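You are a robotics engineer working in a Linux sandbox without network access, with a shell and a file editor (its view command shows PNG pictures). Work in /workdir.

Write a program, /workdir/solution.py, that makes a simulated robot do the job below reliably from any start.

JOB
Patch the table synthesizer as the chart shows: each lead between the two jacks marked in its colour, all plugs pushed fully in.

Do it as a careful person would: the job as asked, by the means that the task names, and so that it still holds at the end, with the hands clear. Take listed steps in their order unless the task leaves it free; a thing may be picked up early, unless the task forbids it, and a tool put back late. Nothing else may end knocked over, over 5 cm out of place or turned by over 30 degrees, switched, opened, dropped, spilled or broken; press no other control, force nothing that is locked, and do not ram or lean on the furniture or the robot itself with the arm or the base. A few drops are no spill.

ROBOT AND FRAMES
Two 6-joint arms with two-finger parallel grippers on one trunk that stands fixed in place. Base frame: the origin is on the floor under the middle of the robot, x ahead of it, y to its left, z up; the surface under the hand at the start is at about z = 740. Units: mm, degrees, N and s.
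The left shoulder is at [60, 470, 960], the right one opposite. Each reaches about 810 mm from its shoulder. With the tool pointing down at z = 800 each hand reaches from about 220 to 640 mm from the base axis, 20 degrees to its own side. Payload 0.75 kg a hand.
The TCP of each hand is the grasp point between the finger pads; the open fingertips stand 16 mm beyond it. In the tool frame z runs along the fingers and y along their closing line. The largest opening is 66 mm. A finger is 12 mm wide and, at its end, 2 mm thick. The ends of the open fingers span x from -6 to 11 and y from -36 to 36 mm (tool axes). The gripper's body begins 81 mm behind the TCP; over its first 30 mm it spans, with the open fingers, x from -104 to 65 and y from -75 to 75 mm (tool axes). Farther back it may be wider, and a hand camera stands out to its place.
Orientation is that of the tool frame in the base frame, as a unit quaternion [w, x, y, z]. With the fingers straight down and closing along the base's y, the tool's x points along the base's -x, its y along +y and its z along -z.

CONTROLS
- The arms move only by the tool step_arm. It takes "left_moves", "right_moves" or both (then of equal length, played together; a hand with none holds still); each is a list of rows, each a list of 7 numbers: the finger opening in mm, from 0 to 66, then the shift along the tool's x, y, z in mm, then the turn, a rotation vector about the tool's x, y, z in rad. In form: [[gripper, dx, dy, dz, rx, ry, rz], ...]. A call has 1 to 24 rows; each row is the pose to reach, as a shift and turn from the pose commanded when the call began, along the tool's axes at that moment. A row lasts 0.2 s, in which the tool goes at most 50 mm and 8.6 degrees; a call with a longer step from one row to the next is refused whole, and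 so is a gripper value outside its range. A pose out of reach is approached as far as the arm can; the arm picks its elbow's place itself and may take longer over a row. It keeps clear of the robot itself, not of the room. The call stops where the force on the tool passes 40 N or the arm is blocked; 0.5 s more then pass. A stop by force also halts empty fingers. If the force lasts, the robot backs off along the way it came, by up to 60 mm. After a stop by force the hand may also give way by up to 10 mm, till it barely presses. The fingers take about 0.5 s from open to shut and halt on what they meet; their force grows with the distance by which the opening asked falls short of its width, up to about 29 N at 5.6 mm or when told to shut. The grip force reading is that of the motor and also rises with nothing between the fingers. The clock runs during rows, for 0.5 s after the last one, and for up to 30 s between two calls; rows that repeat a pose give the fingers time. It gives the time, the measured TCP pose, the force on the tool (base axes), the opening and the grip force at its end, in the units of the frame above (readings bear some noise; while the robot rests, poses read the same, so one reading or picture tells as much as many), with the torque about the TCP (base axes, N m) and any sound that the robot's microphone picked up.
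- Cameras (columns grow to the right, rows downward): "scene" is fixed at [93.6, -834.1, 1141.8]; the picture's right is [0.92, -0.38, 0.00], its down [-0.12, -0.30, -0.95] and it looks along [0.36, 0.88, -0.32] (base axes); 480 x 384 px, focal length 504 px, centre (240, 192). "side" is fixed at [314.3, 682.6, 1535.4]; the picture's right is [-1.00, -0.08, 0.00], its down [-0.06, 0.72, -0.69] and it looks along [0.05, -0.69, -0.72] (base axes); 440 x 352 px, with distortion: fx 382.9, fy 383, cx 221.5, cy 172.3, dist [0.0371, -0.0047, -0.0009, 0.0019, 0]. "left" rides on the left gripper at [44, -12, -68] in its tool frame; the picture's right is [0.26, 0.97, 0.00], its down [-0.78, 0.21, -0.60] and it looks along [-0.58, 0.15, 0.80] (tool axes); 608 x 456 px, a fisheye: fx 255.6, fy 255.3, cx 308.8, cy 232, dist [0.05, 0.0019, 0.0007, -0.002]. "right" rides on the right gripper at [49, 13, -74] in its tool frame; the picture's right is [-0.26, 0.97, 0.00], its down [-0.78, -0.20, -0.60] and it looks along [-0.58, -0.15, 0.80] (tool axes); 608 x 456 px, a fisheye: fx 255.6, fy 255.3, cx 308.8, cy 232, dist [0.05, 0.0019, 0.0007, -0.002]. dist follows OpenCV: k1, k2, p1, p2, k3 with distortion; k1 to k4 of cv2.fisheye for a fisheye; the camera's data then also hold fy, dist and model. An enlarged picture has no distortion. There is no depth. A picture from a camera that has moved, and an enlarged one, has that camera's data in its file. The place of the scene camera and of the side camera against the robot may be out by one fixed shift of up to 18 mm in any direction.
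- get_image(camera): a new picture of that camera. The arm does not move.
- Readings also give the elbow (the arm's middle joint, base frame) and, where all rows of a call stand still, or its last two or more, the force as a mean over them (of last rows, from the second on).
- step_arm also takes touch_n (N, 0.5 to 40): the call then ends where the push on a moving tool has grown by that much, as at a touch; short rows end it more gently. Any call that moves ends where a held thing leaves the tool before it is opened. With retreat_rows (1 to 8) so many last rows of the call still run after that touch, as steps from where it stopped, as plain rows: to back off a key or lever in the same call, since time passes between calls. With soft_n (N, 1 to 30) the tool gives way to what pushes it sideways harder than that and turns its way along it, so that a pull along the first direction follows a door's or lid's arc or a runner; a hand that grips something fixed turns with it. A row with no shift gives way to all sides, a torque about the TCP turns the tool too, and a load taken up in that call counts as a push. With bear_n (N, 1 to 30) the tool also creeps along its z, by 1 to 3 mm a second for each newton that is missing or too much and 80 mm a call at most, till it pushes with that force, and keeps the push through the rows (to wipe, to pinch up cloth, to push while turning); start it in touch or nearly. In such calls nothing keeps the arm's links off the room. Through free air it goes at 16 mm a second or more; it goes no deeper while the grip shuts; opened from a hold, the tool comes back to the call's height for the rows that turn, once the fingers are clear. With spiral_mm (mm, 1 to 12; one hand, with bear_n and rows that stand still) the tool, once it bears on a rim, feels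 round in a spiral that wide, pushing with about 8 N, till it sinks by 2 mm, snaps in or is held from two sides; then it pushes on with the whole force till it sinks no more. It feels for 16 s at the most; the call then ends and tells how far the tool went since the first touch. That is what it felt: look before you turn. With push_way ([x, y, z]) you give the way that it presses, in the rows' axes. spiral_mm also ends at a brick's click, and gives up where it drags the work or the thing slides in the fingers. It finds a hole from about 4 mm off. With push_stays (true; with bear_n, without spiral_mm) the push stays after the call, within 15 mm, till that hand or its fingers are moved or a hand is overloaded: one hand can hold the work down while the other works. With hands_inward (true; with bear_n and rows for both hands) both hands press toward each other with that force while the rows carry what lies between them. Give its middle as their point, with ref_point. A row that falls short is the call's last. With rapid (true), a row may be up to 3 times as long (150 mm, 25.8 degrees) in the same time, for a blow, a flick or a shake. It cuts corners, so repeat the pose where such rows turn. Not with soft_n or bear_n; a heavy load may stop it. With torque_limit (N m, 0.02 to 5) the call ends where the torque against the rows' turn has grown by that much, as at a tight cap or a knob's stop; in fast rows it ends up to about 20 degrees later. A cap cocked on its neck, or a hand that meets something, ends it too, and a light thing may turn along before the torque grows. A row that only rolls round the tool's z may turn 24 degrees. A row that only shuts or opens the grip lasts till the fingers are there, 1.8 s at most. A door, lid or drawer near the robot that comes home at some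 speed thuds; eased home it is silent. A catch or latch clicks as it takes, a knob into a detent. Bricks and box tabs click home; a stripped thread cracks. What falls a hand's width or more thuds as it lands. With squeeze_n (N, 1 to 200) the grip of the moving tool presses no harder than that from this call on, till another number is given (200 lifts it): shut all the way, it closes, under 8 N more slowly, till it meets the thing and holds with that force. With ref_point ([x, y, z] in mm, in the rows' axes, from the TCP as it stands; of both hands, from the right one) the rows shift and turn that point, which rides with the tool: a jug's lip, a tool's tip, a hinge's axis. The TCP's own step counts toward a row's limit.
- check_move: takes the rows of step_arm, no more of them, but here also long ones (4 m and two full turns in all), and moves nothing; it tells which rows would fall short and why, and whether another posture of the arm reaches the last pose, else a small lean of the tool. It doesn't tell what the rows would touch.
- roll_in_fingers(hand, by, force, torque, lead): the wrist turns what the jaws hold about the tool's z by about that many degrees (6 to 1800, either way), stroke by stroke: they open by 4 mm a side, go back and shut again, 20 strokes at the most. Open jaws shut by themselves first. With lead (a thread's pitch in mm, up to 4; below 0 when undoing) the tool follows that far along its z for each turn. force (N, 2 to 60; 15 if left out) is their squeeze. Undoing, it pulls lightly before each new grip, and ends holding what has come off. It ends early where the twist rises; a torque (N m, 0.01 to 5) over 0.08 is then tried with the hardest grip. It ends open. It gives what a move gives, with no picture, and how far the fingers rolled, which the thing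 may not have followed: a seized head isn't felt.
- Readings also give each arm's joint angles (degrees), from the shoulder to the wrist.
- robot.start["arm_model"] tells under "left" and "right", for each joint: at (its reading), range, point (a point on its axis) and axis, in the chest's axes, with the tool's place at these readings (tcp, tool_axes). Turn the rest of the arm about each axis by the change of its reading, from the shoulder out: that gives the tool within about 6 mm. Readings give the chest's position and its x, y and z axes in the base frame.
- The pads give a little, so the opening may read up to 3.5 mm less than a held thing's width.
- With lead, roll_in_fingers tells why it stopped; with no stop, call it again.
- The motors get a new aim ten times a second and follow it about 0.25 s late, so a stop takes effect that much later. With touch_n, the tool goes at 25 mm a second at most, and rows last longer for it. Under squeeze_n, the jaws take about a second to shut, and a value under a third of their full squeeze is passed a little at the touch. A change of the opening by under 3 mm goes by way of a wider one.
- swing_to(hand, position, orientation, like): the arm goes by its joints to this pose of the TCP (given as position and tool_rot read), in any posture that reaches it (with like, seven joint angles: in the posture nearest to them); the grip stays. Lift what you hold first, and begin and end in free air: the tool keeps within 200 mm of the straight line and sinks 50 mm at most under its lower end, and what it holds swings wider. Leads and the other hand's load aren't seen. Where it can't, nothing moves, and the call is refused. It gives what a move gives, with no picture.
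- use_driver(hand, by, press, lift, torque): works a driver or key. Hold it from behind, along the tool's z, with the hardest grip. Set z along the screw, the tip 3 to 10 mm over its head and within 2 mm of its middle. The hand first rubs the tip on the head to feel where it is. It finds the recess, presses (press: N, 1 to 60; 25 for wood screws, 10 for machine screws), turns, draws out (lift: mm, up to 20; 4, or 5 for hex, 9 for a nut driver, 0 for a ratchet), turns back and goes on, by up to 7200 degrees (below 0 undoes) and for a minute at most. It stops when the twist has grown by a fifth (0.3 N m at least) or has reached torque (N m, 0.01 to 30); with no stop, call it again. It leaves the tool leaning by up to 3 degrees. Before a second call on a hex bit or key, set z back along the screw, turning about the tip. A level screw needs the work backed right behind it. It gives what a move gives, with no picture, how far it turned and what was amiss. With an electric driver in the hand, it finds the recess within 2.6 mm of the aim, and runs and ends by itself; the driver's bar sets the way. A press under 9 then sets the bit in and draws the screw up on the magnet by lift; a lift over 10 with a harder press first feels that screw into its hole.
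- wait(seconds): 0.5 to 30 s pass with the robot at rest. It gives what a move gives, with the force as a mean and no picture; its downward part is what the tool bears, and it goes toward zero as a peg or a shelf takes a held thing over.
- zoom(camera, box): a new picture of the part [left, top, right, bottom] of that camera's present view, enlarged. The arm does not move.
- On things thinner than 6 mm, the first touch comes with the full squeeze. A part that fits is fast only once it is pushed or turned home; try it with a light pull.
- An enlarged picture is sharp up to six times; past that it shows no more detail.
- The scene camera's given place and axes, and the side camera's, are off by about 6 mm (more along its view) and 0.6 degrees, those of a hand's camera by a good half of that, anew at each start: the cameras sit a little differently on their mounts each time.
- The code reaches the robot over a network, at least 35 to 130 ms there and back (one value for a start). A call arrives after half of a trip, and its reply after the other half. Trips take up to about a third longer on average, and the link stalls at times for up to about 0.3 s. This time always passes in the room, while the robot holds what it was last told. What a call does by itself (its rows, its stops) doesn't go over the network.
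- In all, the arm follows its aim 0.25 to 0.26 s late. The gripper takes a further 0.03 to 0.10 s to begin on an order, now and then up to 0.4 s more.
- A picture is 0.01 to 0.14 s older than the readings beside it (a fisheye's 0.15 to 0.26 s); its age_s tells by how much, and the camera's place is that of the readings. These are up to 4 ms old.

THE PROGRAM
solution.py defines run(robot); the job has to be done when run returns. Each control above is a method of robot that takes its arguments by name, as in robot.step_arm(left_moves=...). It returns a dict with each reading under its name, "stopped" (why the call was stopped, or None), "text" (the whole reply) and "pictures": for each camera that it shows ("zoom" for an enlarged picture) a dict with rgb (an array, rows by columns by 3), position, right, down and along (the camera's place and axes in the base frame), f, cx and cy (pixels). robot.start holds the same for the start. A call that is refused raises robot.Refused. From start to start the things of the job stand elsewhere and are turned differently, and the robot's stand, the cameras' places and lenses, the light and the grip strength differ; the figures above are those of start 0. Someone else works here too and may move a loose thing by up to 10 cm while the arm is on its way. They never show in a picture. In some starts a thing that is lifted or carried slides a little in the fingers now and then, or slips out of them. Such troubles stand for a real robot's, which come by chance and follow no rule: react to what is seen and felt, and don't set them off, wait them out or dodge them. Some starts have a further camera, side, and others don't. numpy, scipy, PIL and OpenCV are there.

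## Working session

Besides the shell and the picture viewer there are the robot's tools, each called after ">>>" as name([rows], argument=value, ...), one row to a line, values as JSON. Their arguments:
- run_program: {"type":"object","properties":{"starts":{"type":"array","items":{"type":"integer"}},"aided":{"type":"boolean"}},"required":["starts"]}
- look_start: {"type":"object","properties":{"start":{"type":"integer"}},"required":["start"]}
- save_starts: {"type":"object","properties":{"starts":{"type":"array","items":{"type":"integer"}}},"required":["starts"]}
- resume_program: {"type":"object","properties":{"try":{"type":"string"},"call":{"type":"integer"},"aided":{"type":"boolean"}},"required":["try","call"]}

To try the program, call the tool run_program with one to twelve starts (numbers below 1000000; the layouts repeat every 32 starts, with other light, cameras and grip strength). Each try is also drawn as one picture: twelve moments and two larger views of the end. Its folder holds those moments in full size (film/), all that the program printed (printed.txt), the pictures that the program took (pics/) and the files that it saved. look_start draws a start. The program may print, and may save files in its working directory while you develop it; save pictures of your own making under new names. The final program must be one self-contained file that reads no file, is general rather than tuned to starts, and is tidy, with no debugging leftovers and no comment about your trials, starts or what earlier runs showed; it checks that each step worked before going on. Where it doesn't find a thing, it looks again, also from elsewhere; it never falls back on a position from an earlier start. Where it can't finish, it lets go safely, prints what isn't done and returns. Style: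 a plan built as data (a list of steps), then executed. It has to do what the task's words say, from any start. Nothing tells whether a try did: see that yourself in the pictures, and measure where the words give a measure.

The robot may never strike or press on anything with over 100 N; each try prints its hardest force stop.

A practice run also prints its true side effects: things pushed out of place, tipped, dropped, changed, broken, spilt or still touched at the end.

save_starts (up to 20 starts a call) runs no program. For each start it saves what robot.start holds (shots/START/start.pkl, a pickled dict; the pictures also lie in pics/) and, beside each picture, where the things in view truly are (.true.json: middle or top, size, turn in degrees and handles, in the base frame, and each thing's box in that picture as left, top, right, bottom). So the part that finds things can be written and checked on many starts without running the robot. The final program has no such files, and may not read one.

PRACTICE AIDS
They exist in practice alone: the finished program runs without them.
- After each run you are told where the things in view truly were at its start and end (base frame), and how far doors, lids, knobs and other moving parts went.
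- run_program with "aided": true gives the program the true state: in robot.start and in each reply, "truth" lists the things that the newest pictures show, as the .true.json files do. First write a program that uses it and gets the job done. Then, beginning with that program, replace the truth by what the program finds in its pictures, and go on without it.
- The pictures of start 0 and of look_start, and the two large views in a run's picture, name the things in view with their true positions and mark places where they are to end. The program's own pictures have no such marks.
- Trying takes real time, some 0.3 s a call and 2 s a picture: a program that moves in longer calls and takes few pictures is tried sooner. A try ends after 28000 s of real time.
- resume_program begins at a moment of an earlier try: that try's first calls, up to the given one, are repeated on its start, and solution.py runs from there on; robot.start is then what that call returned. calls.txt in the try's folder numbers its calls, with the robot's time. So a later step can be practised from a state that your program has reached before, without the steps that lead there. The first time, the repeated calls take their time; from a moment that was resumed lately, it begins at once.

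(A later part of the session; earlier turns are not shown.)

```bash
cd /workdir && cat src/70_job*
```

```text
# ---------------------------------------------------------------- the job

# Looks over the table: the x and y looked at, facing, lean and distance; y and facing count toward the hand's side.
LOOKS = [(50, 275, 90, 0, 230), (20, 195, -90, 20, 230), (-85, 90, 0, 20, 230), (50, 70, 0, 12, 270),
         (-100, 200, -40, 5, 230), (170, 170, -30, 10, 280), (50, 420, 90, 0, 260)]


class Setback(Exception):
    """A step did not work out."""


class Job:
    def __init__(self, robot):
        self.calibration, self.bench = Calibration(), Bench()
        self.calibration.state[:3] = 450, 0, 740 - TABLE
        self.hands = [Hand(robot, name, self.calibration) for name in ("left", "right")]
        self.active, self.parked = self.hands[0], set()
        self.patches = {}  # colour: its two jacks
        self.whereabouts = {}  # colour: about where a loose plug is to be expected
        self.sureness = {}  # colour: how much that spot looked like a plug
        self.crossings = set()

    # ------------------------------------------------------------ getting about

    def travel(self, hand, *goals, height=OVERHEAD, **options):
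        """Goes up to this height, across, and down through the goals."""
        def raised(pose):
            return pose.shifted(UP * max(height - pose(GRIP)[2], 0))

        near = norm((hand.pose.p - goals[0].p)[:2]) < 40
        if not hand.move(*([] if near else [raised(hand.pose), raised(goals[0])]), *goals, rest=1, **options):
            raise Setback(f"the {hand.name} hand was stopped on its way")

    def park(self, hand):
        if hand not in self.parked:
            aside = Pose(tool_axes(10 * hand.side), [340, 450 * hand.side, 990])
            self.travel(hand, Calibration.panel(self.calibration.state).inverse() @ aside)
            self.parked.add(hand)

    def use(self, hand):
        """Makes room for this hand."""
        self.park(self.other(hand))
        self.parked.discard(hand)
        self.active = hand

    def other(self, hand):
        return self.hands[hand is self.hands[0]]

    def look(self, hand, x, y, facing, lean, distance, z=0, **options):
        """A picture of a place; y and the facing count toward the hand's own side."""
        eye = hand.mount.p + distance * unit([-0.13, 0, 1])
        pose = self.bench.roughly(hand, (x, y * hand.side, z), facing * hand.side, lean, eye)
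        if pose is not None:
            self.use(hand)
            self.travel(hand, pose, **options)
        return hand.picture()

    # ------------------------------------------------------------ finding things

    def find_panel(self, hand, **options):
        """Looks for the jacks where they were, and else wherever they have got to."""
        for look in ((-10, 20, -10, 20, 290), (-30, 120, -10, 10, 320), (30, -60, -20, 30, 320), (-90, 0, 0, 5, 300)):
            view = self.look(hand, *look, **options)
            if hand.take_bearings(view) and len(view.free_jacks) > 2:
                return
            known = self.calibration.covariance.copy()
            self.calibration.covariance[:4, :4] += np.diag(np.square([60, 60, 0.5, 0.2]))
            view.pose = hand.pose @ hand.mount
            if hand.take_bearings(view):
                return
            self.calibration.covariance = known
        raise Setback("the synthesizer's jacks are not to be seen")

    def calibrate(self, hand):
        self.find_panel(hand, opening=50)
        fingers = bearings = 0
        for look in ((0, 30, 0, 20, 240), (0, 60, -60, 5, 200), (-10, 30, -25, 42, 150), (0, 70, 40, 15, 190)):
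            bearings += hand.take_bearings(self.look(hand, *look, height=0))
            fingers = fingers or hand.find_fingertips()
        if not fingers or bearings < 2:
            raise Setback(f"the {hand.name} hand could not be measured against the panel")

    def survey(self, hand):
        """Notes which leads lie on this hand's side, and which lie on top of others."""
        self.look(hand, 50, 320, 90, 0, 330, TABLE, opening=66, height=0)
        for x in (-45, 145):
            view = hand.picture(np.array([x, 300 * hand.side, TABLE]), 230)
            fields = colour_fields(view, hand.hidden(view))
            self.crossings |= crossings(fields)
            for colour, field in fields.items():
                for score, spot, _ in spot_plugs(view, field, lambda point: self.may_be_plug(view, point))[:1]:
                    if score > self.sureness.get(colour, 0):
                        self.sureness[colour], self.whereabouts[colour] = score, spot

    def read_chart(self):
        readings = []
        for hand in (self.active, self.other(self.active)):
            for aside, distance in ((0, 430), (20, 390), (-70, 480)):
                x, y, z = self.bench.chart.p
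                self.look(hand, x, y * hand.side + aside, -10, 60, distance, z + 10, opening=66)
                view = hand.picture(self.bench.chart.p, np.array([300, 200]))
                chart = locate_chart(view, self.bench.chart)
                if chart is not None:
                    self.bench.chart = chart
                    readings.append(ink_misfits(view, chart, hand.hidden(view)))
                    self.patches = patches_from(np.ma.masked_invalid(readings).mean(0).filled(1))
                if self.patches:
                    return
        raise Setback("the chart could not be read")

    def may_be_plug(self, view, spot):
        """Whether a loose plug could lie at this spot, with nothing else on the line of sight to it."""
        others = [*(KNOBS + 7 * UP), *self.bench.chart(CHART_MARKS), *(JACKS[jack] + z * UP for jack in self.bench.seated for z in (7, 20))]
        return (-230 < spot[0] < 320 and abs(spot[1]) < 520
                and norm(np.cross(others - spot, unit(spot - view.pose.p))).min() > 8)

    def plugs_near(self, hand, spot, colour):
        """The plugs of this colour in an enlarged picture of a spot. Notes their neighbours too."""
        distance = norm(spot - hand.pose(hand.mount.p))
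        view = hand.picture(spot, int(np.clip(80 * hand.lens.focal[0] / distance, 70, 200)))
        found = {name: find_plugs(view, field, lambda point: self.may_be_plug(view, point))
                 for name, field in colour_fields(view, hand.hidden(view)).items()}
        self.bench.loose = {name: [plug for plug in plugs if plug.support > 0.55] for name, plugs in found.items()}
        return found[colour]

    def search(self, colour):
        """A hand and a loose plug of this colour that it can take; None if no look shows one."""
        expected = self.whereabouts.get(colour, np.zeros(3))[:2]
        looks = sorted(((hand, look) for hand in self.hands for look in LOOKS),
                       key=lambda pair: norm(expected * [1, pair[0].side] - pair[1][:2]))
        options = []
        for count, (hand, look) in enumerate(looks if self.anchor(colour) is None else looks[:4]):
            view = self.look(hand, *look, opening=66)
            if look[1] < FLANK:
                hand.take_bearings(view)
            field = colour_fields(view, hand.hidden(view), [colour])[colour]
            spots = spot_plugs(view, field, lambda point: self.may_be_plug(view, point))
            seen = []
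            for _, spot, _ in spots[:4]:
                if any(norm(np.cross(spot - plug.middle, unit(spot - view.pose.p))) < 15 for plug in seen):
                    continue
                for plug in self.plugs_near(hand, spot, colour):
                    if plug.support > 0.55:
                        seen.append(plug)
                        options += [(self.bench.grasp(taker, plug)[0] + 150 * (1 - plug.support) ** 2
                                     + 10 * (self.jack_for(taker, colour) is None) + (taker is not hand), (taker, plug))
                                    for taker in self.hands]
                if sum(plug.support > 0.7 for plug in seen) >= len(self.open_jacks(colour)):
                    break
            cost, choice = cheapest(options)
            if cost < 22 + 7 * count:
                self.whereabouts[colour] = choice[1].middle
                return choice
        return None

    def open_jacks(self, colour):
        return [jack for jack in self.patches[colour] if jack not in self.bench.seated]

    def anchor(self, colour):
        """The jack that holds this lead's other plug, if any."""
        return next((jack for jack in self.patches[colour] if jack in self.bench.seated), None)

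    def effort(self, hand, jack):
        return self.bench.facing(hand, held_at(SLANT), jack)[0]

    def jack_for(self, hand, colour):
        """The open jack of this colour that suits the hand best; None if the other hand had better do it."""
        jacks = self.open_jacks(colour)
        rival = min(self.effort(self.other(hand), jack) for jack in jacks)
        if len(jacks) == 2:
            jacks = [jack for jack in jacks if FLANK - JACKS[jack, 1] * hand.side < SPAN or rival > 25]
        options = [(self.effort(hand, jack), jack) for jack in jacks]
        return cheapest((cost - hand.side * JACKS[jack, 1] / 10, jack) for cost, jack in options if cost < rival + 25)[1]

    def landing(self, hand, colour, jack):
        """A free place beside the synthesizer for the second plug of a lead whose first goes into this jack."""
        others = [spot for other, spot in self.whereabouts.items() if other != colour and self.open_jacks(other)]
        places = [np.array([x, (FLANK + 60) * hand.side, TABLE]) for x in range(-10, 71, 10)]
        return min(places, key=lambda place: abs(place[0] - JACKS[jack, 0]) / 3
                   + sum(max(75 - norm(place - spot), 0) for spot in others))

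    # ------------------------------------------------------------ handling plugs

    def pick(self, hand, plug, colour):
        """Grips the plug and lifts it. Gives the angle at which it lies in the fingers."""
        self.use(hand)
        for _ in range(4):
            pose = self.bench.grasp(hand, plug)[1]
            if pose is None:
                raise Setback(f"the {colour} plug is out of reach")
            standoff = pose.shifted(-32 * pose.R[:, 2])
            off = hand.pose.twist_to(standoff)
            if norm(off[:3]) < 12 and norm(off[3:]) < 0.35:
                break
            self.travel(hand, standoff.shifted(25 * UP), standoff, opening=32)
            plug = cheapest((norm(near.middle - plug.middle) - 40 * near.support, near)
                            for near in self.plugs_near(hand, plug.middle, colour))[1]
            if plug is None:
                raise Setback(f"the {colour} plug is not where it was seen")
        self.close_on(hand, pose)
        self.bench.loose.clear()
        hand.move(hand.pose.shifted(25 * UP - 10 * pose.R[:, 2]), pace=20)
        self.check_grip(hand)
        return angle_between(pose.R[:, 2], plug.axis)

    def close_on(self, hand, pose):
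        hand.move(pose.shifted(-18 * pose.R[:, 2]), opening=AJAR, pace=12)
        hand.move(pose, pace=8, push=0 * UP)
        if norm(hand.pose(GRIP) - pose(GRIP)) > 1.5:
            hand.move(pose, pace=8, push=np.clip(pose(GRIP) - hand.pose(GRIP), -2, 2))
        hand.move(opening=0)

    def pull_out(self, hand, jack, proud=0.0):
        """Draws out the plug that stands in this jack, so many mm short of home. Gives how it lies in the fingers."""
        facing = self.bench.facing(hand, held_at(SLANT), jack)[1]
        if facing is None:
            raise Setback("the jack is out of reach")
        pose = upright(held_at(SLANT), facing, JACKS[jack] + (BODY - PIN + proud) * UP)
        standoff = pose.shifted(-35 * pose.R[:, 2])
        self.use(hand)
        self.travel(hand, pose.shifted(-100 * pose.R[:, 2]), standoff, opening=AJAR)
        self.check_bearings(hand, standoff)
        self.close_on(hand, pose)
        self.check_grip(hand)
        hand.move(hand.pose.shifted(40 * UP), pace=6, push=0 * UP)
        self.check_grip(hand)
        self.bench.seated.pop(jack, None)
        return self.held_plug(hand, SLANT)

    def check_grip(self, hand):
        if not 9 < hand.gap < 12.8:
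            raise Setback(f"the fingers stand {hand.gap} mm apart, which is not a plug")

    def carry(self, hand, pose):
        """Takes the held plug to a pose beside the synthesizer."""
        over_panel = ground_under(np.linspace(hand.pose.p, pose.p, 12)).max() == 0
        self.travel(hand, pose, height=CARRYING if over_panel else 50, pace=30)

    def hang_out(self, hand, x, y):
        """Lifts the lead by the held plug till it hangs free, and lands its other plug at this place."""
        here = hand.pose(GRIP)
        places = [(*here[:2], HANGING), (x, y, HANGING), (x, y, CARRYING + 10)]
        if here[1] * hand.side < FLANK - 100:
            places[:1] = [(*here[:2], CARRYING), (FRONT - 40, here[1], HANGING), (FRONT - 40, y, HANGING)]
        poses = [self.bench.roughly(hand, place, -20 * hand.side, SLANT) for place in places]
        for pose in poses:
            if pose is not None and not hand.move(pose, pace=30):
                raise Setback("the lead could not be lifted")
            DEBUG_WATCH(self)

    def turn_plug(self, hand, anchor):
        """Loosens the grip and wipes the plug's tail over the synthesizer's edge, so that its pin swings down."""
        ledge = self.bench.ledge(hand, anchor)
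        if ledge is None:
            raise Setback("the synthesizer's edge is out of reach")
        edge, facing = ledge

        def at(x, z):
            return placed(tool_axes(facing, 20), edge + x * heading(facing) + z * UP)

        self.carry(hand, at(-13, 35))
        self.check_bearings(hand, at(-13, 35))
        self.check_grip(hand)
        hand.move(at(-12, 12), squeeze_n=4, rest=1)
        hand.move(at(-11, -3), at(-9, -12), at(-7, -21), at(-4.5, -22), pace=6, push=0 * UP)
        hand.move(at(-16, -20), squeeze_n=200, pace=6)
        hand.move(at(-20, 50))

    def check_bearings(self, hand, pose):
        """Makes sure that the hand is at this pose, even if the synthesizer has been moved."""
        if not hand.take_bearings(hand.picture()):
            self.find_panel(hand)
            self.travel(hand, pose)

    def held_plug(self, hand, slant):
        self.check_grip(hand)
        view = hand.picture(hand.pose(HINGE), 170)
        held = find_held_plug(view, hand.mount, slant, 10)
        if held.support < 0.45:
            held = max(held, find_held_plug(view, hand.mount, 70, 25), key=lambda plug: plug.support)
        if held.support < 0.33:
            raise Setback("no plug shows between the fingers")
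        return held

    def ease_in(self, hand, held, facing, mouth):
        """Sets the pin on a jack's mouth and presses lightly. Tells whether it sank in."""
        hand.move(upright(held, facing, mouth + 3 * UP), pace=3)
        tip = np.zeros(3)
        for force in (2, 3, 4, 5, 7):
            push = np.r_[-np.clip(1.5 * tip[:2], -2.5, 2.5), -force]
            hand.move(upright(held, facing, mouth + (min(tip[2], 0) - 1) * UP), pace=3, push=push)
            tip = hand.pose(held.at(PIN)) - mouth
            if tip[2] < -2.5:
                return True
        return False

    def enter(self, hand, held, jack):
        """Brings the pin into this jack. Gives the pose of the hand in which the plug would be home."""
        facing = self.bench.facing(hand, held, jack)[1]
        if facing is None:
            raise Setback("the jack is out of reach")
        above = upright(held, facing, JACKS[jack] + 45 * UP)
        self.travel(hand, above, height=CARRYING, pace=30)
        self.check_bearings(hand, above)
        for offset in [0, 0] + [heading(angle) for angle in (0, 120, 240)]:
            hand.move(upright(held, facing, JACKS[jack] + 8 * UP), pace=15, rest=1)
            hand.take_bearings(hand.picture())
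            held = self.held_plug(hand, slant_of(held))
            if not SLANTS[0] - 5 < slant_of(held) < SLANTS[1] + 4:
                raise Setback("the plug has turned in the fingers")
            if self.ease_in(hand, held, facing, JACKS[jack] + offset):
                return upright(held, facing, JACKS[jack] + offset + (BODY - PIN) * UP)
            hand.move(hand.pose.shifted(22 * UP), pace=15, push=0 * UP)
        raise Setback("the pin would not enter its jack")

    def seat(self, hand, held, jack):
        """Pushes the held plug into this jack till it snaps home."""
        for _ in range(3):
            home = self.enter(hand, held, jack)
            for force in (10, 16, 22):
                hand.move(home, pace=3, push=-force * UP)
                if "snap" in hand.reply["text"]:
                    return
            hand.move(hand.pose.shifted(40 * UP), pace=8, push=0 * UP)
        raise Setback("the plug would not snap home")

    def let_go(self, hand):
        hand.move(hand.pose, push=0 * UP)
        hand.move(opening=AJAR)
        back = hand.pose.shifted(-90 * hand.pose.R[:, 2])
        hand.move(back, back.shifted(30 * UP), pace=25)

    def hand_over(self, hand, held, colour):
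        """Stands the plug loosely in a free jack, from which the other hand takes it."""
        taker, anchor = self.other(hand), self.anchor(colour)
        near = JACKS[self.open_jacks(colour)].mean(0) if anchor is not None else [FRONT, 60 * hand.side, 0]
        jack = cheapest((self.effort(hand, jack) + self.effort(taker, jack) + norm(JACKS[jack] - near) / 30, jack)
                        for jack in range(len(JACKS)) if jack not in self.bench.seated)[1]
        if jack is None:
            raise Setback("no free jack is within reach of both hands")
        if anchor is None:
            self.hang_out(hand, FRONT - 30, JACKS[jack, 1] + 100 * hand.side)
        home = self.enter(hand, held, jack)
        hand.move(home.shifted(4 * UP), pace=3, push=-UP)
        proud = np.clip(hand.pose(GRIP)[2] - home(GRIP)[2], 0, 5)
        self.let_go(hand)
        self.whereabouts[colour] = JACKS[jack]
        return taker, self.pull_out(taker, jack, proud)

    def take(self, colour):
        """Takes a plug of this lead, ready to go in. Gives the hand and how the plug lies in it."""
        anchor, found = self.anchor(colour), self.search(colour)
        if found is None and anchor is None:
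            raise Setback("no loose plug was found within reach")
        if found is None:
            hand = min(self.hands, key=lambda hand: self.effort(hand, anchor) - hand.side * JACKS[anchor, 1] / 5)
            return hand, self.pull_out(hand, anchor)
        hand, plug = found
        slant = self.pick(hand, plug, colour)
        held = held_at(slant) if slant > SLANTS[1] else self.held_plug(hand, slant)
        for _ in range(2):
            if slant_of(held) > SLANTS[1]:
                self.turn_plug(hand, anchor)
                held = self.held_plug(hand, SLANT)
        return hand, held

    def plug_in(self, colour):
        """Seats a plug of this lead."""
        hand, held = self.take(colour)
        if self.jack_for(hand, colour) is None:
            hand, held = self.hand_over(hand, held, colour)
        jack = self.jack_for(hand, colour)
        if jack is None:
            raise Setback("its jack is out of reach")
        if self.anchor(colour) is None:
            self.whereabouts[colour] = self.landing(hand, colour, jack)
            self.hang_out(hand, *self.whereabouts[colour][:2])
        self.seat(hand, held, jack)
        self.bench.seated[jack] = colour
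        self.let_go(hand)

    def recover(self, colour=None):
        """Frees the working hand of whatever it holds."""
        hand = self.active
        if hand.opening == 0 and 9 < hand.gap < 12.8:
            hand.move(hand.pose.shifted(60 * UP), squeeze_n=200, pace=15)
            pose = self.bench.resting_place(hand, self.anchor(colour))
            if pose is not None:
                self.carry(hand, pose.shifted(70 * UP))
                hand.move(pose, pace=15, push=0 * UP)
        if hand.opening == 0:
            self.let_go(hand)

    def order(self):
        """The colours, with leads that lie on top before those below and far jacks before those in front of them."""
        def cost(colour):
            jacks, others = self.patches[colour], [other for other in left if other != colour]
            behind = sum(jack - 1 in self.patches[other] for jack in jacks if jack % ROWS for other in others)
            return 100 * sum((colour, other) in self.crossings for other in others) + 10 * behind + np.mod(jacks, ROWS).sum()

        left, ordered = list(self.patches), []
        while left:
            ordered.append(min(left, key=cost))
            left.remove(ordered[-1])
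        return ordered
```

```bash
cd /workdir && cat src/30_plug* src/32_held* src/35_chart*
```

```text
# ---------------------------------------------------------------- the plugs

# For each colour: the range of its hue in degrees, and the saturations at which it begins and is full.
PALETTE = {"red": (-8, 9, 0.15, 0.5), "orange": (16, 34, 0.35, 0.62), "yellow": (43, 75, 0.1, 0.4),
           "green": (105, 160, 0.12, 0.42), "blue": (200, 238, 0.2, 0.52), "purple": (255, 295, 0.1, 0.38),
           "pink": (305, 345, 0.05, 0.2)}
COLOURS = [*PALETTE, "black"]
BODY, RADIUS, PIN, TAIL = 13.0, 6.0, 27.0, 23.0  # from the body's middle to its ends, side, tip and tail


def balanced_hsv(rgb):
    """Hue, saturation and value after the picture's greys have been made neutral."""
    some = rgb[::4, ::4].reshape(-1, 3).astype(np.float32) + 1
    greys = some[(some.max(1) > 70) & (some.max(1) < 250) & (some.min(1) > 0.7 * some.max(1))]
    cast = np.median(greys / greys.mean(1, keepdims=True), 0) if len(greys) > 300 else 1
    return cv2.cvtColor(cv2.GaussianBlur(np.float32(rgb / cast / 255), (0, 0), 0.7), cv2.COLOR_RGB2HSV)


def colour_fields(view, hidden, colours=COLOURS):
    """For each colour, how much each pixel looks like a lead of it, from 0 to 1. NaN is unseen."""
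    def square(pixels):
        return np.ones((int(pixels) // 2 * 2 + 3,) * 2)

    hue, saturation, value = np.moveaxis(balanced_hsv(view.rgb), -1, 0)
    chroma, scale, fields = saturation * value, view.focal[0] / (view.pose.p[2] - TABLE), {}
    for colour in colours:
        if colour == "black":
            backdrop = np.where(hidden | (chroma > 0.2), np.median(value[~hidden]), value)
            backdrop = cv2.morphologyEx(backdrop, cv2.MORPH_OPEN, square(4 * scale))
            backdrop = cv2.morphologyEx(backdrop, cv2.MORPH_CLOSE, square(32 * scale))
            field = np.clip((0.62 - value / (backdrop + 1e-3)) / 0.17, 0, 1) * np.clip((0.05 + 0.25 * value - chroma) / 0.03, 0, 1)
            field = cv2.morphologyEx(cv2.morphologyEx(field, cv2.MORPH_OPEN, square(scale)), cv2.MORPH_CLOSE, square(4 * scale))
        else:
            low, high, faint, full = PALETTE[colour]
            off = np.abs((hue - (low + high) / 2 + 180) % 360 - 180) - (high - low) / 2
            field = np.clip(1 - off / 6, 0, 1) * np.clip((np.minimum(saturation, chroma / 0.12) - faint) / (full - faint), 0, 1)
            strongest = cv2.dilate(chroma * (field > 0.5), square(view.focal[0] / 60))
            field = np.minimum(1.5 * field, 1) * np.clip(chroma / np.maximum(0.75 * strongest, 0.05), 0, 1)
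        fields[colour] = np.where(hidden, np.float32("nan"), field)
    return fields


def crossings(fields):
    """The pairs of colours (lower, upper) of leads that lie across each other: the upper cuts the lower in pieces."""
    pieces = {}
    for colour, field in fields.items():
        _, labels, stats, _ = cv2.connectedComponentsWithStats(cv2.erode(np.uint8(field > 0.8), np.ones((2, 2))))
        pieces[colour] = labels * (stats[labels, cv2.CC_STAT_AREA] > 60)
    halos = {colour: cv2.dilate(np.uint8(labels > 0), np.ones((9, 9))) for colour, labels in pieces.items()}
    cuts = {(a, b): len(np.unique(pieces[a][halos[b] * pieces[a] > 0])) for a in fields for b in fields}
    return {(a, b) for a, b in cuts if cuts[a, b] > cuts[b, a]}


def turned_outline(view, middle, axis, sides, rims):
    """The outline of a turned part, as pairs of pixels: a point on it and one 1 mm outside.

    Sides are (place along the axis, radius); rims also tell which way they face and at what angles to sample.
    """
    middle, axis = middle[..., None, :], unit(axis)[..., None, :]
    sight = middle - view.pose.p
    side = unit(np.cross(axis, sight))
    across, forward = np.cross(side, axis), np.cross(unit(sight), side)
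    along, radii = np.transpose(sides)[..., None]
    points = [middle + axis * along + side * radii * sign for sign in (1, -1)]
    normals = [side * sign + 0 * along for sign in (1, -1)]
    for place, radius, facing, degrees in rims:
        cos, sin = np.cos(np.radians(degrees))[:, None], np.sin(np.radians(degrees))[:, None]
        slant = np.sum(unit(sight + axis * place) * axis, -1, keepdims=True)
        points.append(middle + axis * place + radius * (side * cos - across * sin * facing * np.sign(slant)))
        normals.append(unit(side * cos * np.abs(slant) + forward * sin * facing))
    points, normals = np.concatenate(points, -2), np.concatenate(normals, -2)
    return view.project(np.stack([points, points + normals], -2))


def coloured_outline(view, middle, axis):
    sides = [(a, RADIUS) for a in np.linspace(-11, 11, 7)] + [(-16, 3.6), (-19, 3.15), (-22, 2.75), (-26, 2), (-29, 2)]
    rims = [(BODY, RADIUS, 1, (20, 32, 45, 58, 122, 135, 148, 160)), (-12.3, RADIUS, -1, (20, 30, 40, 140, 150, 160))]
    return turned_outline(view, middle, axis, sides, rims)


def fine_outline(view, middle, axis):
    """The outline of a plug so near that its pin and the steps of its body show."""
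    sides = ([(a, 1.75) for a in np.linspace(17, 24.5, 7)] + [(26, 1.3)] + [(a, RADIUS) for a in np.linspace(-11, 12, 10)]
             + [(a, 5.82 + 0.14 * a) for a in np.linspace(-22, -16, 5)])
    rims = [(PIN, 0.9, 1, (50, 75, 105, 130)), (BODY, RADIUS, 1, (20, 30, 40, 50, 60, 120, 130, 140, 150, 160)),
            (-12.3, RADIUS, -1, (15, 25, 35, 45, 135, 145, 155, 165)), (-TAIL, 2.6, -1, (25, 155))]
    return turned_outline(view, middle, axis, sides, rims)


class Plug:
    """A plug's place: the middle of its body and the direction of its pin."""

    def __init__(self, middle, axis, support=0.0):
        self.middle, self.axis, self.support = np.array(middle, float), unit(axis), support

    def at(self, along):
        return self.middle + np.multiply.outer(along, self.axis)


def height_of(middles, axes):
    """How far the lowest points of plugs lie above the table or the panel."""
    ends = middles[..., None, :] + np.array([[-BODY], [BODY], [PIN]]) * axes[..., None, :]
    radii = np.array([RADIUS, RADIUS, 1]) * np.hypot(axes[..., :1], axes[..., 1:2])
    return np.min(ends[..., 2] - radii - ground_under(ends), -1)


def unrest(middles, axes):
    """How unlikely it is that plugs rest like this: sunk in, afloat or with the pin raised."""
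    return 0.06 * np.tanh(np.abs(height_of(middles, axes)) / 20) + 0.2 * np.maximum(axes[..., 2], 0) ** 2


def plug_of(values):
    """The middle and the axis of plugs given as x, y, z, bearing and dip."""
    bearing, dip = values[..., 3], values[..., 4]
    return values[..., :3], np.stack([np.cos(bearing) * np.cos(dip), np.sin(bearing) * np.cos(dip), -np.sin(dip)], -1)


def spot_plugs(view, field, plausible):
    """The thick spots of the field at plausible places, the likeliest first: score, place and guesses at a plug."""
    thickness = cv2.distanceTransform(np.uint8(np.nan_to_num(field) > 0.5), cv2.DIST_L2, 5)
    cells, radii = peaks(cv2.GaussianBlur(thickness, (0, 0), 1), 1.8, 7)
    spots = view.on_level(cells[:, ::-1], RADIUS)
    spots = np.where(ground_under(spots)[:, None] < 0, view.on_level(cells[:, ::-1], TABLE + RADIUS), spots)
    sizes = (radii + 0.5) * norm(spots - view.pose.p) / view.focal[0]
    dips, bearings, along = np.meshgrid((0, 0.4, 0.8, 1.2), np.arange(24) * np.pi / 12, (-7, 0, 7), indexing="ij")
    found = []
    for index in np.argsort(np.abs(sizes - 6.5)):
        spot, sight = spots[index], spots[index] - view.pose.p
        if not (3.8 < sizes[index] < 15 and plausible(spot)) or any(norm(spot - other[1]) < 8 for other in found):
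            continue
        guesses = np.stack(np.broadcast_arrays(*spot, bearings, dips), -1)
        guesses[..., :3] += along[..., None] * plug_of(guesses)[1] + 18 * dips[..., None] * sight / sight[2]
        guesses = guesses.reshape(4, 72, 5)
        scores = contrast(field, coloured_outline(view, *plug_of(guesses)), 2.5)
        ahead = np.cos(guesses[..., 3] - guesses[0, np.argmax(scores.max(0)), 3]) > 0
        best = [guesses[range(4), np.argmax(scores + 9 * half, 1)] for half in (ahead, ~ahead)]
        found.append((scores.max(), spot, np.concatenate(best)))
        if len(found) == 25:
            break
    return sorted((find for find in found if find[0] > 0.38), key=lambda find: -find[0])


def find_plugs(view, field, plausible):
    """The loose plugs that the field of an enlarged picture shows, the surest first."""
    def outline(values):
        return coloured_outline(view, *plug_of(values))

    starts = [guesses for _, _, guesses in spot_plugs(view, field, plausible)[:5]]
    if not starts:
        return []
    values = fit_outline(outline, field, np.concatenate(starts), [20, 20, 20, 0.4, 0.25], (5, 4, 3, 2, 1.5, 1, 0.7, 0.5))
    supports = contrast(field, outline(values), 0.35) - unrest(*plug_of(values))
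    plugs = []
    for index in np.argsort(-supports):
        middle, axis = plug_of(values[index])
        sight, height = middle - view.pose.p, height_of(middle, axis)
        if norm(sight) > 170 and abs(height) < 0.06 * -sight[2]:  # from afar the ground tells the distance better
            middle = middle - sight * height / sight[2]
        apart = [norm(np.cross(plug.at([-8, 0, 8]) - middle, unit(sight))).min() > 8 for plug in plugs]
        if supports[index] > 0.4 and all(apart):
            plugs.append(Plug(middle, axis, supports[index]))
    return plugs


def sharpness(view, pairs, tolerance):
    """How clearly the picture has an edge within so many mm of each outline, from 0 to 1."""
    points, outward = pairs[..., 0, :], (pairs[..., 1, :] - pairs[..., 0, :]) * tolerance
    image = cv2.GaussianBlur(np.sqrt(np.float32(view.rgb) / 255), (0, 0), 0.7 * np.median(norm(outward[0])))
    change = norm(sample(image, points + outward) - sample(image, points - outward))
    return np.mean(change / (change + 0.1), -1)


def find_held_plug(view, mount, slant, doubt):
    """The plug between the fingers, in tool axes, if it stands about `slant` degrees off the tool's z."""
    view = copy.copy(view)
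    view.pose = mount
    mean, spread = np.array([-6, 0.5, 0, np.radians(slant), 0]), np.array([3, 2, 0.4, np.radians(doubt), 0.02])

    def unpack(values):
        along, off, aside, angle, wobble = np.moveaxis(values, -1, 0)
        sin, cos = np.sin(angle), np.cos(angle)
        middle = HINGE + np.stack([along * sin + off * cos, aside, along * cos - off * sin], -1)
        return middle, np.stack([sin, wobble, cos], -1)

    def score(guesses, tolerance):
        oddness = norm((guesses - mean) / spread) ** 2
        return sharpness(view, fine_outline(view, *unpack(guesses)), tolerance) - 0.002 * oddness

    values, support = evolve(score, scatter(mean, spread, 3000), np.geomspace(0.6, 0.1, 11), 500)
    return Plug(*unpack(values), support)


# ---------------------------------------------------------------- the chart
# It is an enlarged drawing of the panel and leans on a stand behind the synthesizer.

CHART_MARKS = 1.16 * np.r_[JACKS, KNOBS]
CHART_STAND = Pose(turn([0, -np.pi / 3, 0]), [315, 0, 51])
CHART_BOX = np.array([[-125, -220, -120], [170, 220, 4]])
# Each ink's red, green and blue as parts of the paper's.
INKS = {"red": (0.85, 0.27, 0.26), "orange": (1.1, 0.59, 0.2), "yellow": (1.06, 0.92, 0.16), "green": (0.26, 0.7, 0.37),
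        "blue": (0.24, 0.42, 0.88), "purple": (0.54, 0.33, 0.8), "pink": (1.08, 0.68, 0.9), "black": (0.23, 0.22, 0.24)}


def find_discs(view, stand):
    """Bearings and roundness of all marks that would be round on a chart standing about there."""
    grid = stand(level_grid((-220, 220), (-360, 360), 0, 1))
    ink = cv2.GaussianBlur(sample(view.rgb.min(2), view.project(grid)), (0, 0), 0.6)
    paper = cv2.dilate(ink, np.ones((27, 27)))
    discs = np.zeros((0, 3))
    for level in (0.6, 0.75):
        for outline in cv2.findContours(np.uint8(ink < level * paper), cv2.RETR_LIST, cv2.CHAIN_APPROX_NONE)[0]:
            area = -cv2.contourArea(outline, True)
            middle, reach = cv2.minEnclosingCircle(outline)
            if max(80, 0.65 * np.pi * reach ** 2) < area < 500 and np.all(norm(discs[:, :2] - middle) > 9):
                discs = np.r_[discs, [[*outline[:, 0].mean(0), area / (np.pi * reach ** 2)]]]
    return unit(view.pose.inverse()(stand((discs - [360, 220, 0])[:, [1, 0, 2]] * [1, 1, 0]))), discs[:, 2]


def locate_chart(view, stand):
    """The pose of the chart if it is found near this one."""
    bearings, roundness = find_discs(view, stand)
    if len(bearings) < 12:
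        return None
    guess = stand.inverse() @ view.pose
    spread = np.array([60, 80, 4, 0.01, 0.03, 0.25])
    slopes = spread * slopes_of(lambda twist: guess.twist_to(stand.nudged(twist).inverse() @ view.pose),
                                np.zeros(6), spread * 1e-3)
    camera, pairs, lead = match_lattice(CHART_MARKS, bearings, roundness, guess,
                                        slopes @ slopes.T + np.diag(np.repeat([25, 0.04], 3) ** 2))
    return view.pose @ camera.inverse() if len(pairs) >= 14 and lead > 10 else None


def ink_misfits(view, chart, hidden):
    """For each jack, how unlike each colour its mark is, and last how unlike an empty ring. NaN is unseen."""
    def shades(radius):
        circle = np.array([radius * heading(a) for a in range(0, 360, 20)])
        return np.median(sample(view.rgb, view.project(chart(CHART_MARKS[:len(JACKS), None] + circle))), 1) / 255

    middle, paper = shades(3), np.maximum(shades(11), shades(13))
    rim = np.min([shades(radius).mean(1) for radius in (5, 6, 7)], 0)
    glare = np.where(paper.min(1, keepdims=True) > 0.96, np.linspace(1, 2.6, 12), np.linspace(0.9, 1.25, 12))
    expected = np.minimum(paper[:, None, None] * glare[:, None, :, None] * np.array(list(INKS.values()))[:, None], 1)
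    ringed = np.clip(1.5 * (middle.mean(1) - rim) / paper.mean(1) - 0.06, 0, 0.3)
    misfits = np.c_[norm(expected - middle[:, None, None]).min(2) / paper.mean(1, keepdims=True) + ringed[:, None], 0.6 - 2 * ringed]
    pixels = view.project(chart(CHART_MARKS[:len(JACKS)]))
    return np.where((view.shows(pixels, 10) & (sample(np.uint8(hidden), pixels) == 0))[:, None], misfits, np.nan)


def patches_from(misfits):
    """The two jacks of each colour that suit these misfits best; None unless the reading is clear."""
    kinds = np.minimum(np.arange(len(JACKS)) // 2, len(INKS))
    jacks, slots = linear_sum_assignment(misfits[:, kinds])
    if np.any(misfits[jacks, kinds[slots]] > np.minimum(misfits.min(1) + 0.05, 0.4)):
        return None
    return {colour: tuple(jacks[kinds[slots] == kind]) for kind, colour in enumerate(INKS)}
```

```bash
cd /workdir && cat src/60_bench*; cat dev/dbg.py dev/f2.py dev/mk.sh dev/ed.py dev/sum.sh dev/lg.sh
```

```text
# ---------------------------------------------------------------- choosing poses

SLANT = 40  # the angle between the fingers and a plug that is ready to go in
SLANTS = (25, 50)  # the range of that angle that will do
BEHIND = 4  # how far the middle of a held plug is to lie behind the hinge
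AJAR = 21  # the opening with which the fingers go round a plug
OVERHEAD = 150  # above the loops of the seated leads
CARRYING = 120  # the height at which a plug is carried over the panel
HANGING = 270  # the height at which a lead hangs free of the table
SPAN = 225  # how far from a cheek a plug can sit while the other one stays on the table


def slant_of(held):
    return np.degrees(np.arctan2(held.axis[0], held.axis[2]))


def held_at(slant):
    axis = np.array([np.sin(np.radians(slant)), 0, np.cos(np.radians(slant))])
    return Plug(HINGE - BEHIND * axis, axis)


def upright(held, facing, point):
    """The tool's pose that stands the held plug upright with its tip at this point."""
    axes = tool_axes(facing, slant_of(held))
    return placed(turn(np.cross(axes @ held.axis, -UP)) @ axes, point, held.at(PIN))


def seated_in(jack):
    return Plug(JACKS[jack] + BODY * UP, -UP)


def cheapest(options):
    """Of (cost, choice) pairs, the one of least cost; (inf, None) where none will do."""
    return min([(np.inf, None), *options], key=lambda option: option[0])


class Bench:
    """What stands where, and which poses of a hand keep clear of it."""

    def __init__(self):
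        self.chart = CHART_STAND
        self.seated = {}  # jack: colour
        self.loose = {}  # colour: plugs, as last seen

    def crowding(self, hand, poses, gap, but=None):
        """How badly the hand would be hemmed in at each of these poses."""
        balls = hand_balls(gap, hand.mount)
        points = np.array([pose(balls[:, :3]) for pose in poses])
        margins = balls[:, 3] + np.clip((8 - balls[:, 2]) / 5, -2, 8)
        clearance = np.min([points[..., 2] - TABLE, outside(self.chart.inverse()(points), CHART_BOX),
                            *(outside(points, box) for box in CASE)], 0)
        cost = np.max(np.maximum(margins - clearance, 0), 1) ** 2
        rods = [(knob, UP, 5, 11, 0.5) for knob in KNOBS]
        rods += [(plug.at(-9), plug.axis, 18, RADIUS, 0.15) for plugs in self.loose.values() for plug in plugs
                 if but is None or norm(plug.middle - but.middle) > 9]
        rods += [(JACKS[jack], UP, *shape) for jack in self.seated if but is None or norm(seated_in(jack).middle - but.middle) > 9
                 for shape in ((23, RADIUS + 1, 0.5), (36, 3, 0.1), (65, 6, 0.005))]
        for foot, way, length, radius, weight in rods:
            if norm(foot - points[:, 0]).min() < 150:
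                offsets = points - foot
                distance = norm(offsets - np.clip(offsets @ way, 0, length)[..., None] * way) - radius
                cost += weight * np.max(np.maximum(np.maximum(margins, 3) - distance, 0), 1) ** 2
        return cost

    def best_of(self, hand, options, gap, but=None):
        """Of (cost, pose, choice) triples, the cost and choice of the best one within reach."""
        options = [(cost + hand.strain(pose), pose, choice) for cost, pose, choice in options]
        options = [option for option in options if np.isfinite(option[0])]
        crowding = self.crowding(hand, [option[1] for option in options], gap, but) if options else []
        return cheapest((cost + more, choice) for (cost, _, choice), more in zip(options, crowding))

    @staticmethod
    def roughly(hand, point, facing, lean, on_tool=GRIP):
        """An easy pose that brings a point of the tool to this point, turned about as asked; None if there is none."""
        options = [((turned ** 2 + 2 * leaned ** 2 + 2 * sway ** 2) / 300,
                    placed(tool_axes(facing + turned, lean + leaned, sway), np.array(point, float), on_tool))
                   for turned in (-50, -20, 0, 20, 50) for leaned in (-24, -12, 0, 12, 24, 40) for sway in (-24, -12, 0, 12, 24)]
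        return cheapest((cost + hand.strain(pose), pose) for cost, pose in options)[1]

    def grasp(self, hand, plug):
        """The cost and the pose of the best grip on a plug, with its pin on the camera's side."""
        tips = np.array([(x, y, 16) for x in (-1.5, 8.2) for y in (-8, 8)])
        options = []
        for tilt in range(0, 50, 8):
            for way in np.linspace(0, 360, 1 + tilt // 2, endpoint=False):
                fingers = heading(way) * np.sin(np.radians(tilt)) - UP * np.cos(np.radians(tilt))
                slant, across = angle_between(fingers, plug.axis), unit(np.cross(fingers, plug.axis))
                if not SLANT - 6 < slant < 115:
                    continue
                axes = np.column_stack([np.cross(across, fingers), across, fingers])
                for skewed, aside in ((0, 0), (0, -2.5), (0, 2.5), (-0.17, 0), (0.17, 0)):
                    pose = placed(axes @ about_z(skewed), plug.middle + aside * across, held_at(slant).middle)
                    ground = min(ground_under(plug.middle), plug.middle[2] - RADIUS)
                    back = max(ground + 0.5 - pose(tips)[:, 2].min(), 0) / -fingers[2]
                    cost = (tilt / 22) ** 2 + back ** 2 + abs(aside) / 6 + 10 * abs(skewed) + 2.5 * (slant > SLANT + 6)
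                    pose = pose.shifted(-back * fingers)
                    if back < 3.5:
                        options.append((cost, pose, pose))
        return self.best_of(hand, options, AJAR, plug)

    def facing(self, hand, held, jack):
        """The cost and the facing with which the hand best seats the held plug in this jack."""
        bottom = JACKS[jack] - (PIN - BODY) * UP
        return self.best_of(hand, [(((facing + 15 * hand.side) / 50) ** 2, upright(held, facing, bottom), facing)
                                   for facing in range(-120, 121, 6)], AJAR - 3, seated_in(jack))

    def ledge(self, hand, anchor):
        """The best place on the synthesizer's edge for turning the held plug, and the facing there."""
        places = [([FRONT, y, 0], 0) for y in range(-126, 127, 14)]
        places += [([x, FLANK * hand.side, CASE[1, 1, 2]], -90 * hand.side) for x in range(-48, 113, 16)]
        options = []
        for edge, facing in places:
            cost = norm(hand.pose.p - edge) / 30
            cost += sum(3 * (norm(JACKS[jack] - edge - 25 * heading(facing)) < 20) for jack in self.seated)
            if anchor is not None:
                cost += max(norm(JACKS[anchor] - edge) - 180, 0) / 8
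            pose = placed(tool_axes(facing, 20), edge - 14 * heading(facing) - 25 * UP)
            options.append((cost, pose, (np.array(edge), facing)))
        return self.best_of(hand, options, 12)[1]

    def resting_place(self, hand, anchor):
        """A pose in which the hand can lay the held plug on the table."""
        places = [(0, [x, (FLANK + 60) * hand.side, TABLE + 25]) for x in (0, 50)]
        places += [(15, [FRONT - 35, y, TABLE + 25]) for y in range(-150, 151, 50)]
        options = []
        for cost, place in places:
            if anchor is not None:
                cost += abs(norm(JACKS[anchor] - place) - 170) / 8
            pose = placed(tool_axes(0, 10), place)
            options.append((cost, pose, pose))
        return self.best_of(hand, options, AJAR)[1]


# ---------------- development helpers
import pickle, time, sys, traceback
np.set_printoptions(precision=2,suppress=True,linewidth=200)
SNAPS=[];LOG=open('log.txt','w');T0=time.time();STATE={'clock':0,'n':0}
def log(*a): print('[%d %.1f %d]'%(STATE['n'],STATE['clock'],time.time()-T0),*a,file=LOG,flush=True)
class Spy:
    def __init__(s,r): s._r=r;s.start=r.start;s.Refused=r.Refused;STATE['robot']=s
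    def __getattr__(s,k):
        def f(**kw):
            r=getattr(s._r,k)(**kw);STATE['n']+=1;STATE['clock']=r.get('clock',STATE['clock'])
            if 'truth' in r: STATE['truth']=r['truth']
            ex=[l for l in r['text'].split('\n') if not l.startswith(('clock','left_','right_','chest','left joints','right joints'))]
            if ex and k not in('zoom','get_image'): log('   TEXT',' | '.join(ex))
            return r
        return f
_move=Hand.move
def move(s,*g,**kw):
    ok=_move(s,*g,**kw);e=g[-1].twist_to(s.pose) if g else np.zeros(6)
    log(s.name[0],'move',s.pose(GRIP).round(1),'err',e[:3].round(1),np.degrees(e[3:]).round(1),'F',s.reply[s.name+'_wrist_force'],'gap',s.gap,s.reply[s.name+'_finger_force'],'strain %.1f'%s.strain(s.pose),kw or '')
    return ok
Hand.move=move
_pic=Hand.picture
def picture(s,*a,**kw):
    v=_pic(s,*a,**kw);v.n=STATE['n'];v.hand=s.name;v.gap=s.gap;v.tool=s.pose;v.mount=s.mount;v.tag=STATE.get('tag');v.by=sys._getframe(1).f_code.co_name;SNAPS.append(v);return v
Hand.picture=picture
_tb=Hand.take_bearings
def take_bearings(s,v):
    g=v.pose;ok=_tb(s,v);e=g.twist_to(v.pose)
    log(s.name[0],'bearings',ok,e[:3].round(1),np.degrees(e[3:]),ok and len(v.free_jacks));return ok
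Hand.take_bearings=take_bearings
def watch(cal,X,size,cam='scene'):
    r=STATE['robot'];v=View(r.start['pictures'][cam]);X=cal.panel(cal.state)(X);u=v.project(X);h=size/2*v.focal[0]/norm(X-v.pose.p)
    H,W=v.rgb.shape[:2]
    try: r.zoom(camera=cam,box=[int(x) for x in (max(0,u[0]-h*1.25),max(0,u[1]-h),min(W,u[0]+h*1.25),min(H,u[1]+h))])
    except r.Refused as e: log('refused',e)
def dump():
    def plain(x): return (x.R,x.p) if isinstance(x,Pose) else x
    pickle.dump([{k:plain(x) for k,x in v.__dict__.items() if k not in('hsv','fields')} for v in SNAPS],open('snaps.pkl','wb'))
def fmt(x):
    if isinstance(x,Plug): return 'Plug(%s %s th%.0f s%.2f)'%(x.middle.round(1),x.axis,slant_of(x),x.support)
    if isinstance(x,Hand): return x.name[0]
    if isinstance(x,Pose): return 'Pose(%s z%s)'%(x.p.round(),x.R[:,2])
    if isinstance(x,(list,tuple)): return '['+', '.join(map(fmt,x))+']'
    if isinstance(x,float): return '%.1f'%x
    return str(x)
def trace(cls,*names,enter=False):
    for n in names:
        def w(f,n=n):
            def g(s,*a,**k):
                if enter: log('>>',n,fmt(a))
                t=time.process_time();r=f(s,*a,**k);log('<<',n,fmt(a),'->',fmt(r),'cpu %.2f'%(time.process_time()-t));return r
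            return g
        setattr(cls,n,w(getattr(cls,n)))
trace(Job,'plug_in','search','pick','turn_plug','seat','hand_over','pull_out','hang_out','recover','find_panel',enter=True)
trace(Job,'plugs_near','held_plug','ease_in');trace(Bench,'grasp','ledge');trace(Hand,'find_fingertips')
def dump():
    def plain(x): return (x.R,x.p) if isinstance(x,Pose) else x
    with open('snaps.pkl','ab') as f:
        for v in SNAPS:
            d={k:plain(x) for k,x in v.__dict__.items()};d['rgb']=cv2.imencode('.jpg',v.rgb,[1,97,cv2.IMWRITE_JPEG_SAMPLING_FACTOR,cv2.IMWRITE_JPEG_SAMPLING_FACTOR_444])[1];pickle.dump(d,f)
    SNAPS.clear()

CALLS=open('calls.pkl','wb')
_play=Hand.play
def play(s,aims,options):
    q0=s.angles;ok=_play(s,aims,options)
    pickle.dump(dict(n=STATE['n'],hand=s.name,q0=q0,q=s.angles,aims=np.array([s.linkage.joints(a) for a in aims]),options=options,opening=s.opening,tag=STATE.get('tag'),by=sys._getframe(3).f_code.co_name,
        reply={k:v for k,v in s.reply.items() if k not in('pictures','truth')}),CALLS);CALLS.flush();return ok
Hand.play=play
def DEBUG_WATCH(job):
    if WATCH: watch(job.calibration,[0,150*job.active.side,110],560)
def experiment(robot):
    job=Job(robot);L,R=job.hands
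    for h in (L,R): job.calibrate(h);job.survey(h)
    log(job.whereabouts,job.sureness,job.crossings)
    job.read_chart();log(job.order(),job.calibration.state[:4],job.bench.chart.p)
    for c in job.order():
        STATE['tag']=c;fails=0;n=0
        while job.open_jacks(c) and fails<3 and n<5 and STATE['clock']<LIMIT:
            n+=1
            try: job.plug_in(c)
            except Setback as e: log('SETBACK',e);print(STATE['n'],c,e);fails+=1;watch(job.calibration,[0,0,0],520);job.recover(c)
            watch(job.calibration,[0,0,0],520);dump()
    print('missing',[(c,job.open_jacks(c)) for c in job.patches if job.open_jacks(c)])
    STATE['tag']='inspect'
    for h in (L,R):
        for lk in ((0,70,0,20,330),(0,70,-20,50,330)):
            h.take_bearings(job.look(h,*lk,opening=66));h.take_bearings(h.picture(np.array([0,70*h.side,10]),190))
    for h in (L,R): job.park(h)
def run(robot):
    try: experiment(Spy(robot))
    except Exception: log(traceback.format_exc());print('EXC')
    dump()
LIMIT=1000;WATCH=1
#!/bin/sh
cd /workdir; cat src/[0-8]*.py dev/dbg.py "$@" > solution.py && python3 -m py_compile solution.py
def sub(f,a,b,n=1):
    f='/workdir/src/'+f;s=open(f).read();assert s.count(a)>=1,(f,a);open(f,'w').write(s.replace(a,b) if n==0 else s.replace(a,b,n))
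def between(f,a,b,new):
    f='/workdir/src/'+f;s=open(f).read();i=s.index(a);j=s.index(b,i) if b else len(s);open(f,'w').write(s[:i]+new+s[j:])
#!/bin/sh
# sum.sh run from to : compact story
W=200 sh lg.sh $1 ${2:-0} ${3:-9999} '<< search|>> seat|>> hand_over|>> pull_out|>> turn_plug|>> hang|SETBACK|<< ease_in|<< seat|>> find_panel' | sed 's/<< search \[\([a-z]*\)\] -> /@\1 /; s/ th[-0-9]* s\(0\...\|1.00\))\]$/ \1/; s/Plug(//; s/>> seat \[\(.\), .*th\([-0-9]*\).*), \([0-9]*\)\]/seat\3\1 th\2/; s/>> hand_over.*/RELAY/; s/>> pull_out \[\(.\), \([0-9]*\).*/pull\2\1/; s/[0-9]* >> turn_plug.*/turn/; s/[0-9]* >> hang.*/hang/; s/[0-9]* << ease_in.*-> \(.\).*/\1/; s/[0-9]* << seat.*/OK/; s/>> find_panel.*/FINDPANEL/; s/\([0-9][0-9]\)\.[0-9]*/\1/g' | tr '\n' ' ' | sed 's/ \([0-9]* @\)/\n\1/g'; echo
#!/bin/sh
# lg.sh run from to [grep]
awk -v a=$2 -v b=$3 '{n=substr($1,2)+0; if(n>=a&&n<=b||substr($1,1,1)!="[")print}' /workdir/runs/$1/log.txt | sed 's/ lag \[[^]]*\]//; s/  */ /g; s/\[ /[/g; s/ \]/]/g; s/np.float64//; s/ cpu .*//; s/^\[\([0-9]*\) [^]]*\]/\1/' | grep -Ev "TEXT stops so far: [0-9]*(, the hardest at [0-9]* N)?$" | grep -E "${4:-.}" | cut -c1-${W:-170}
```

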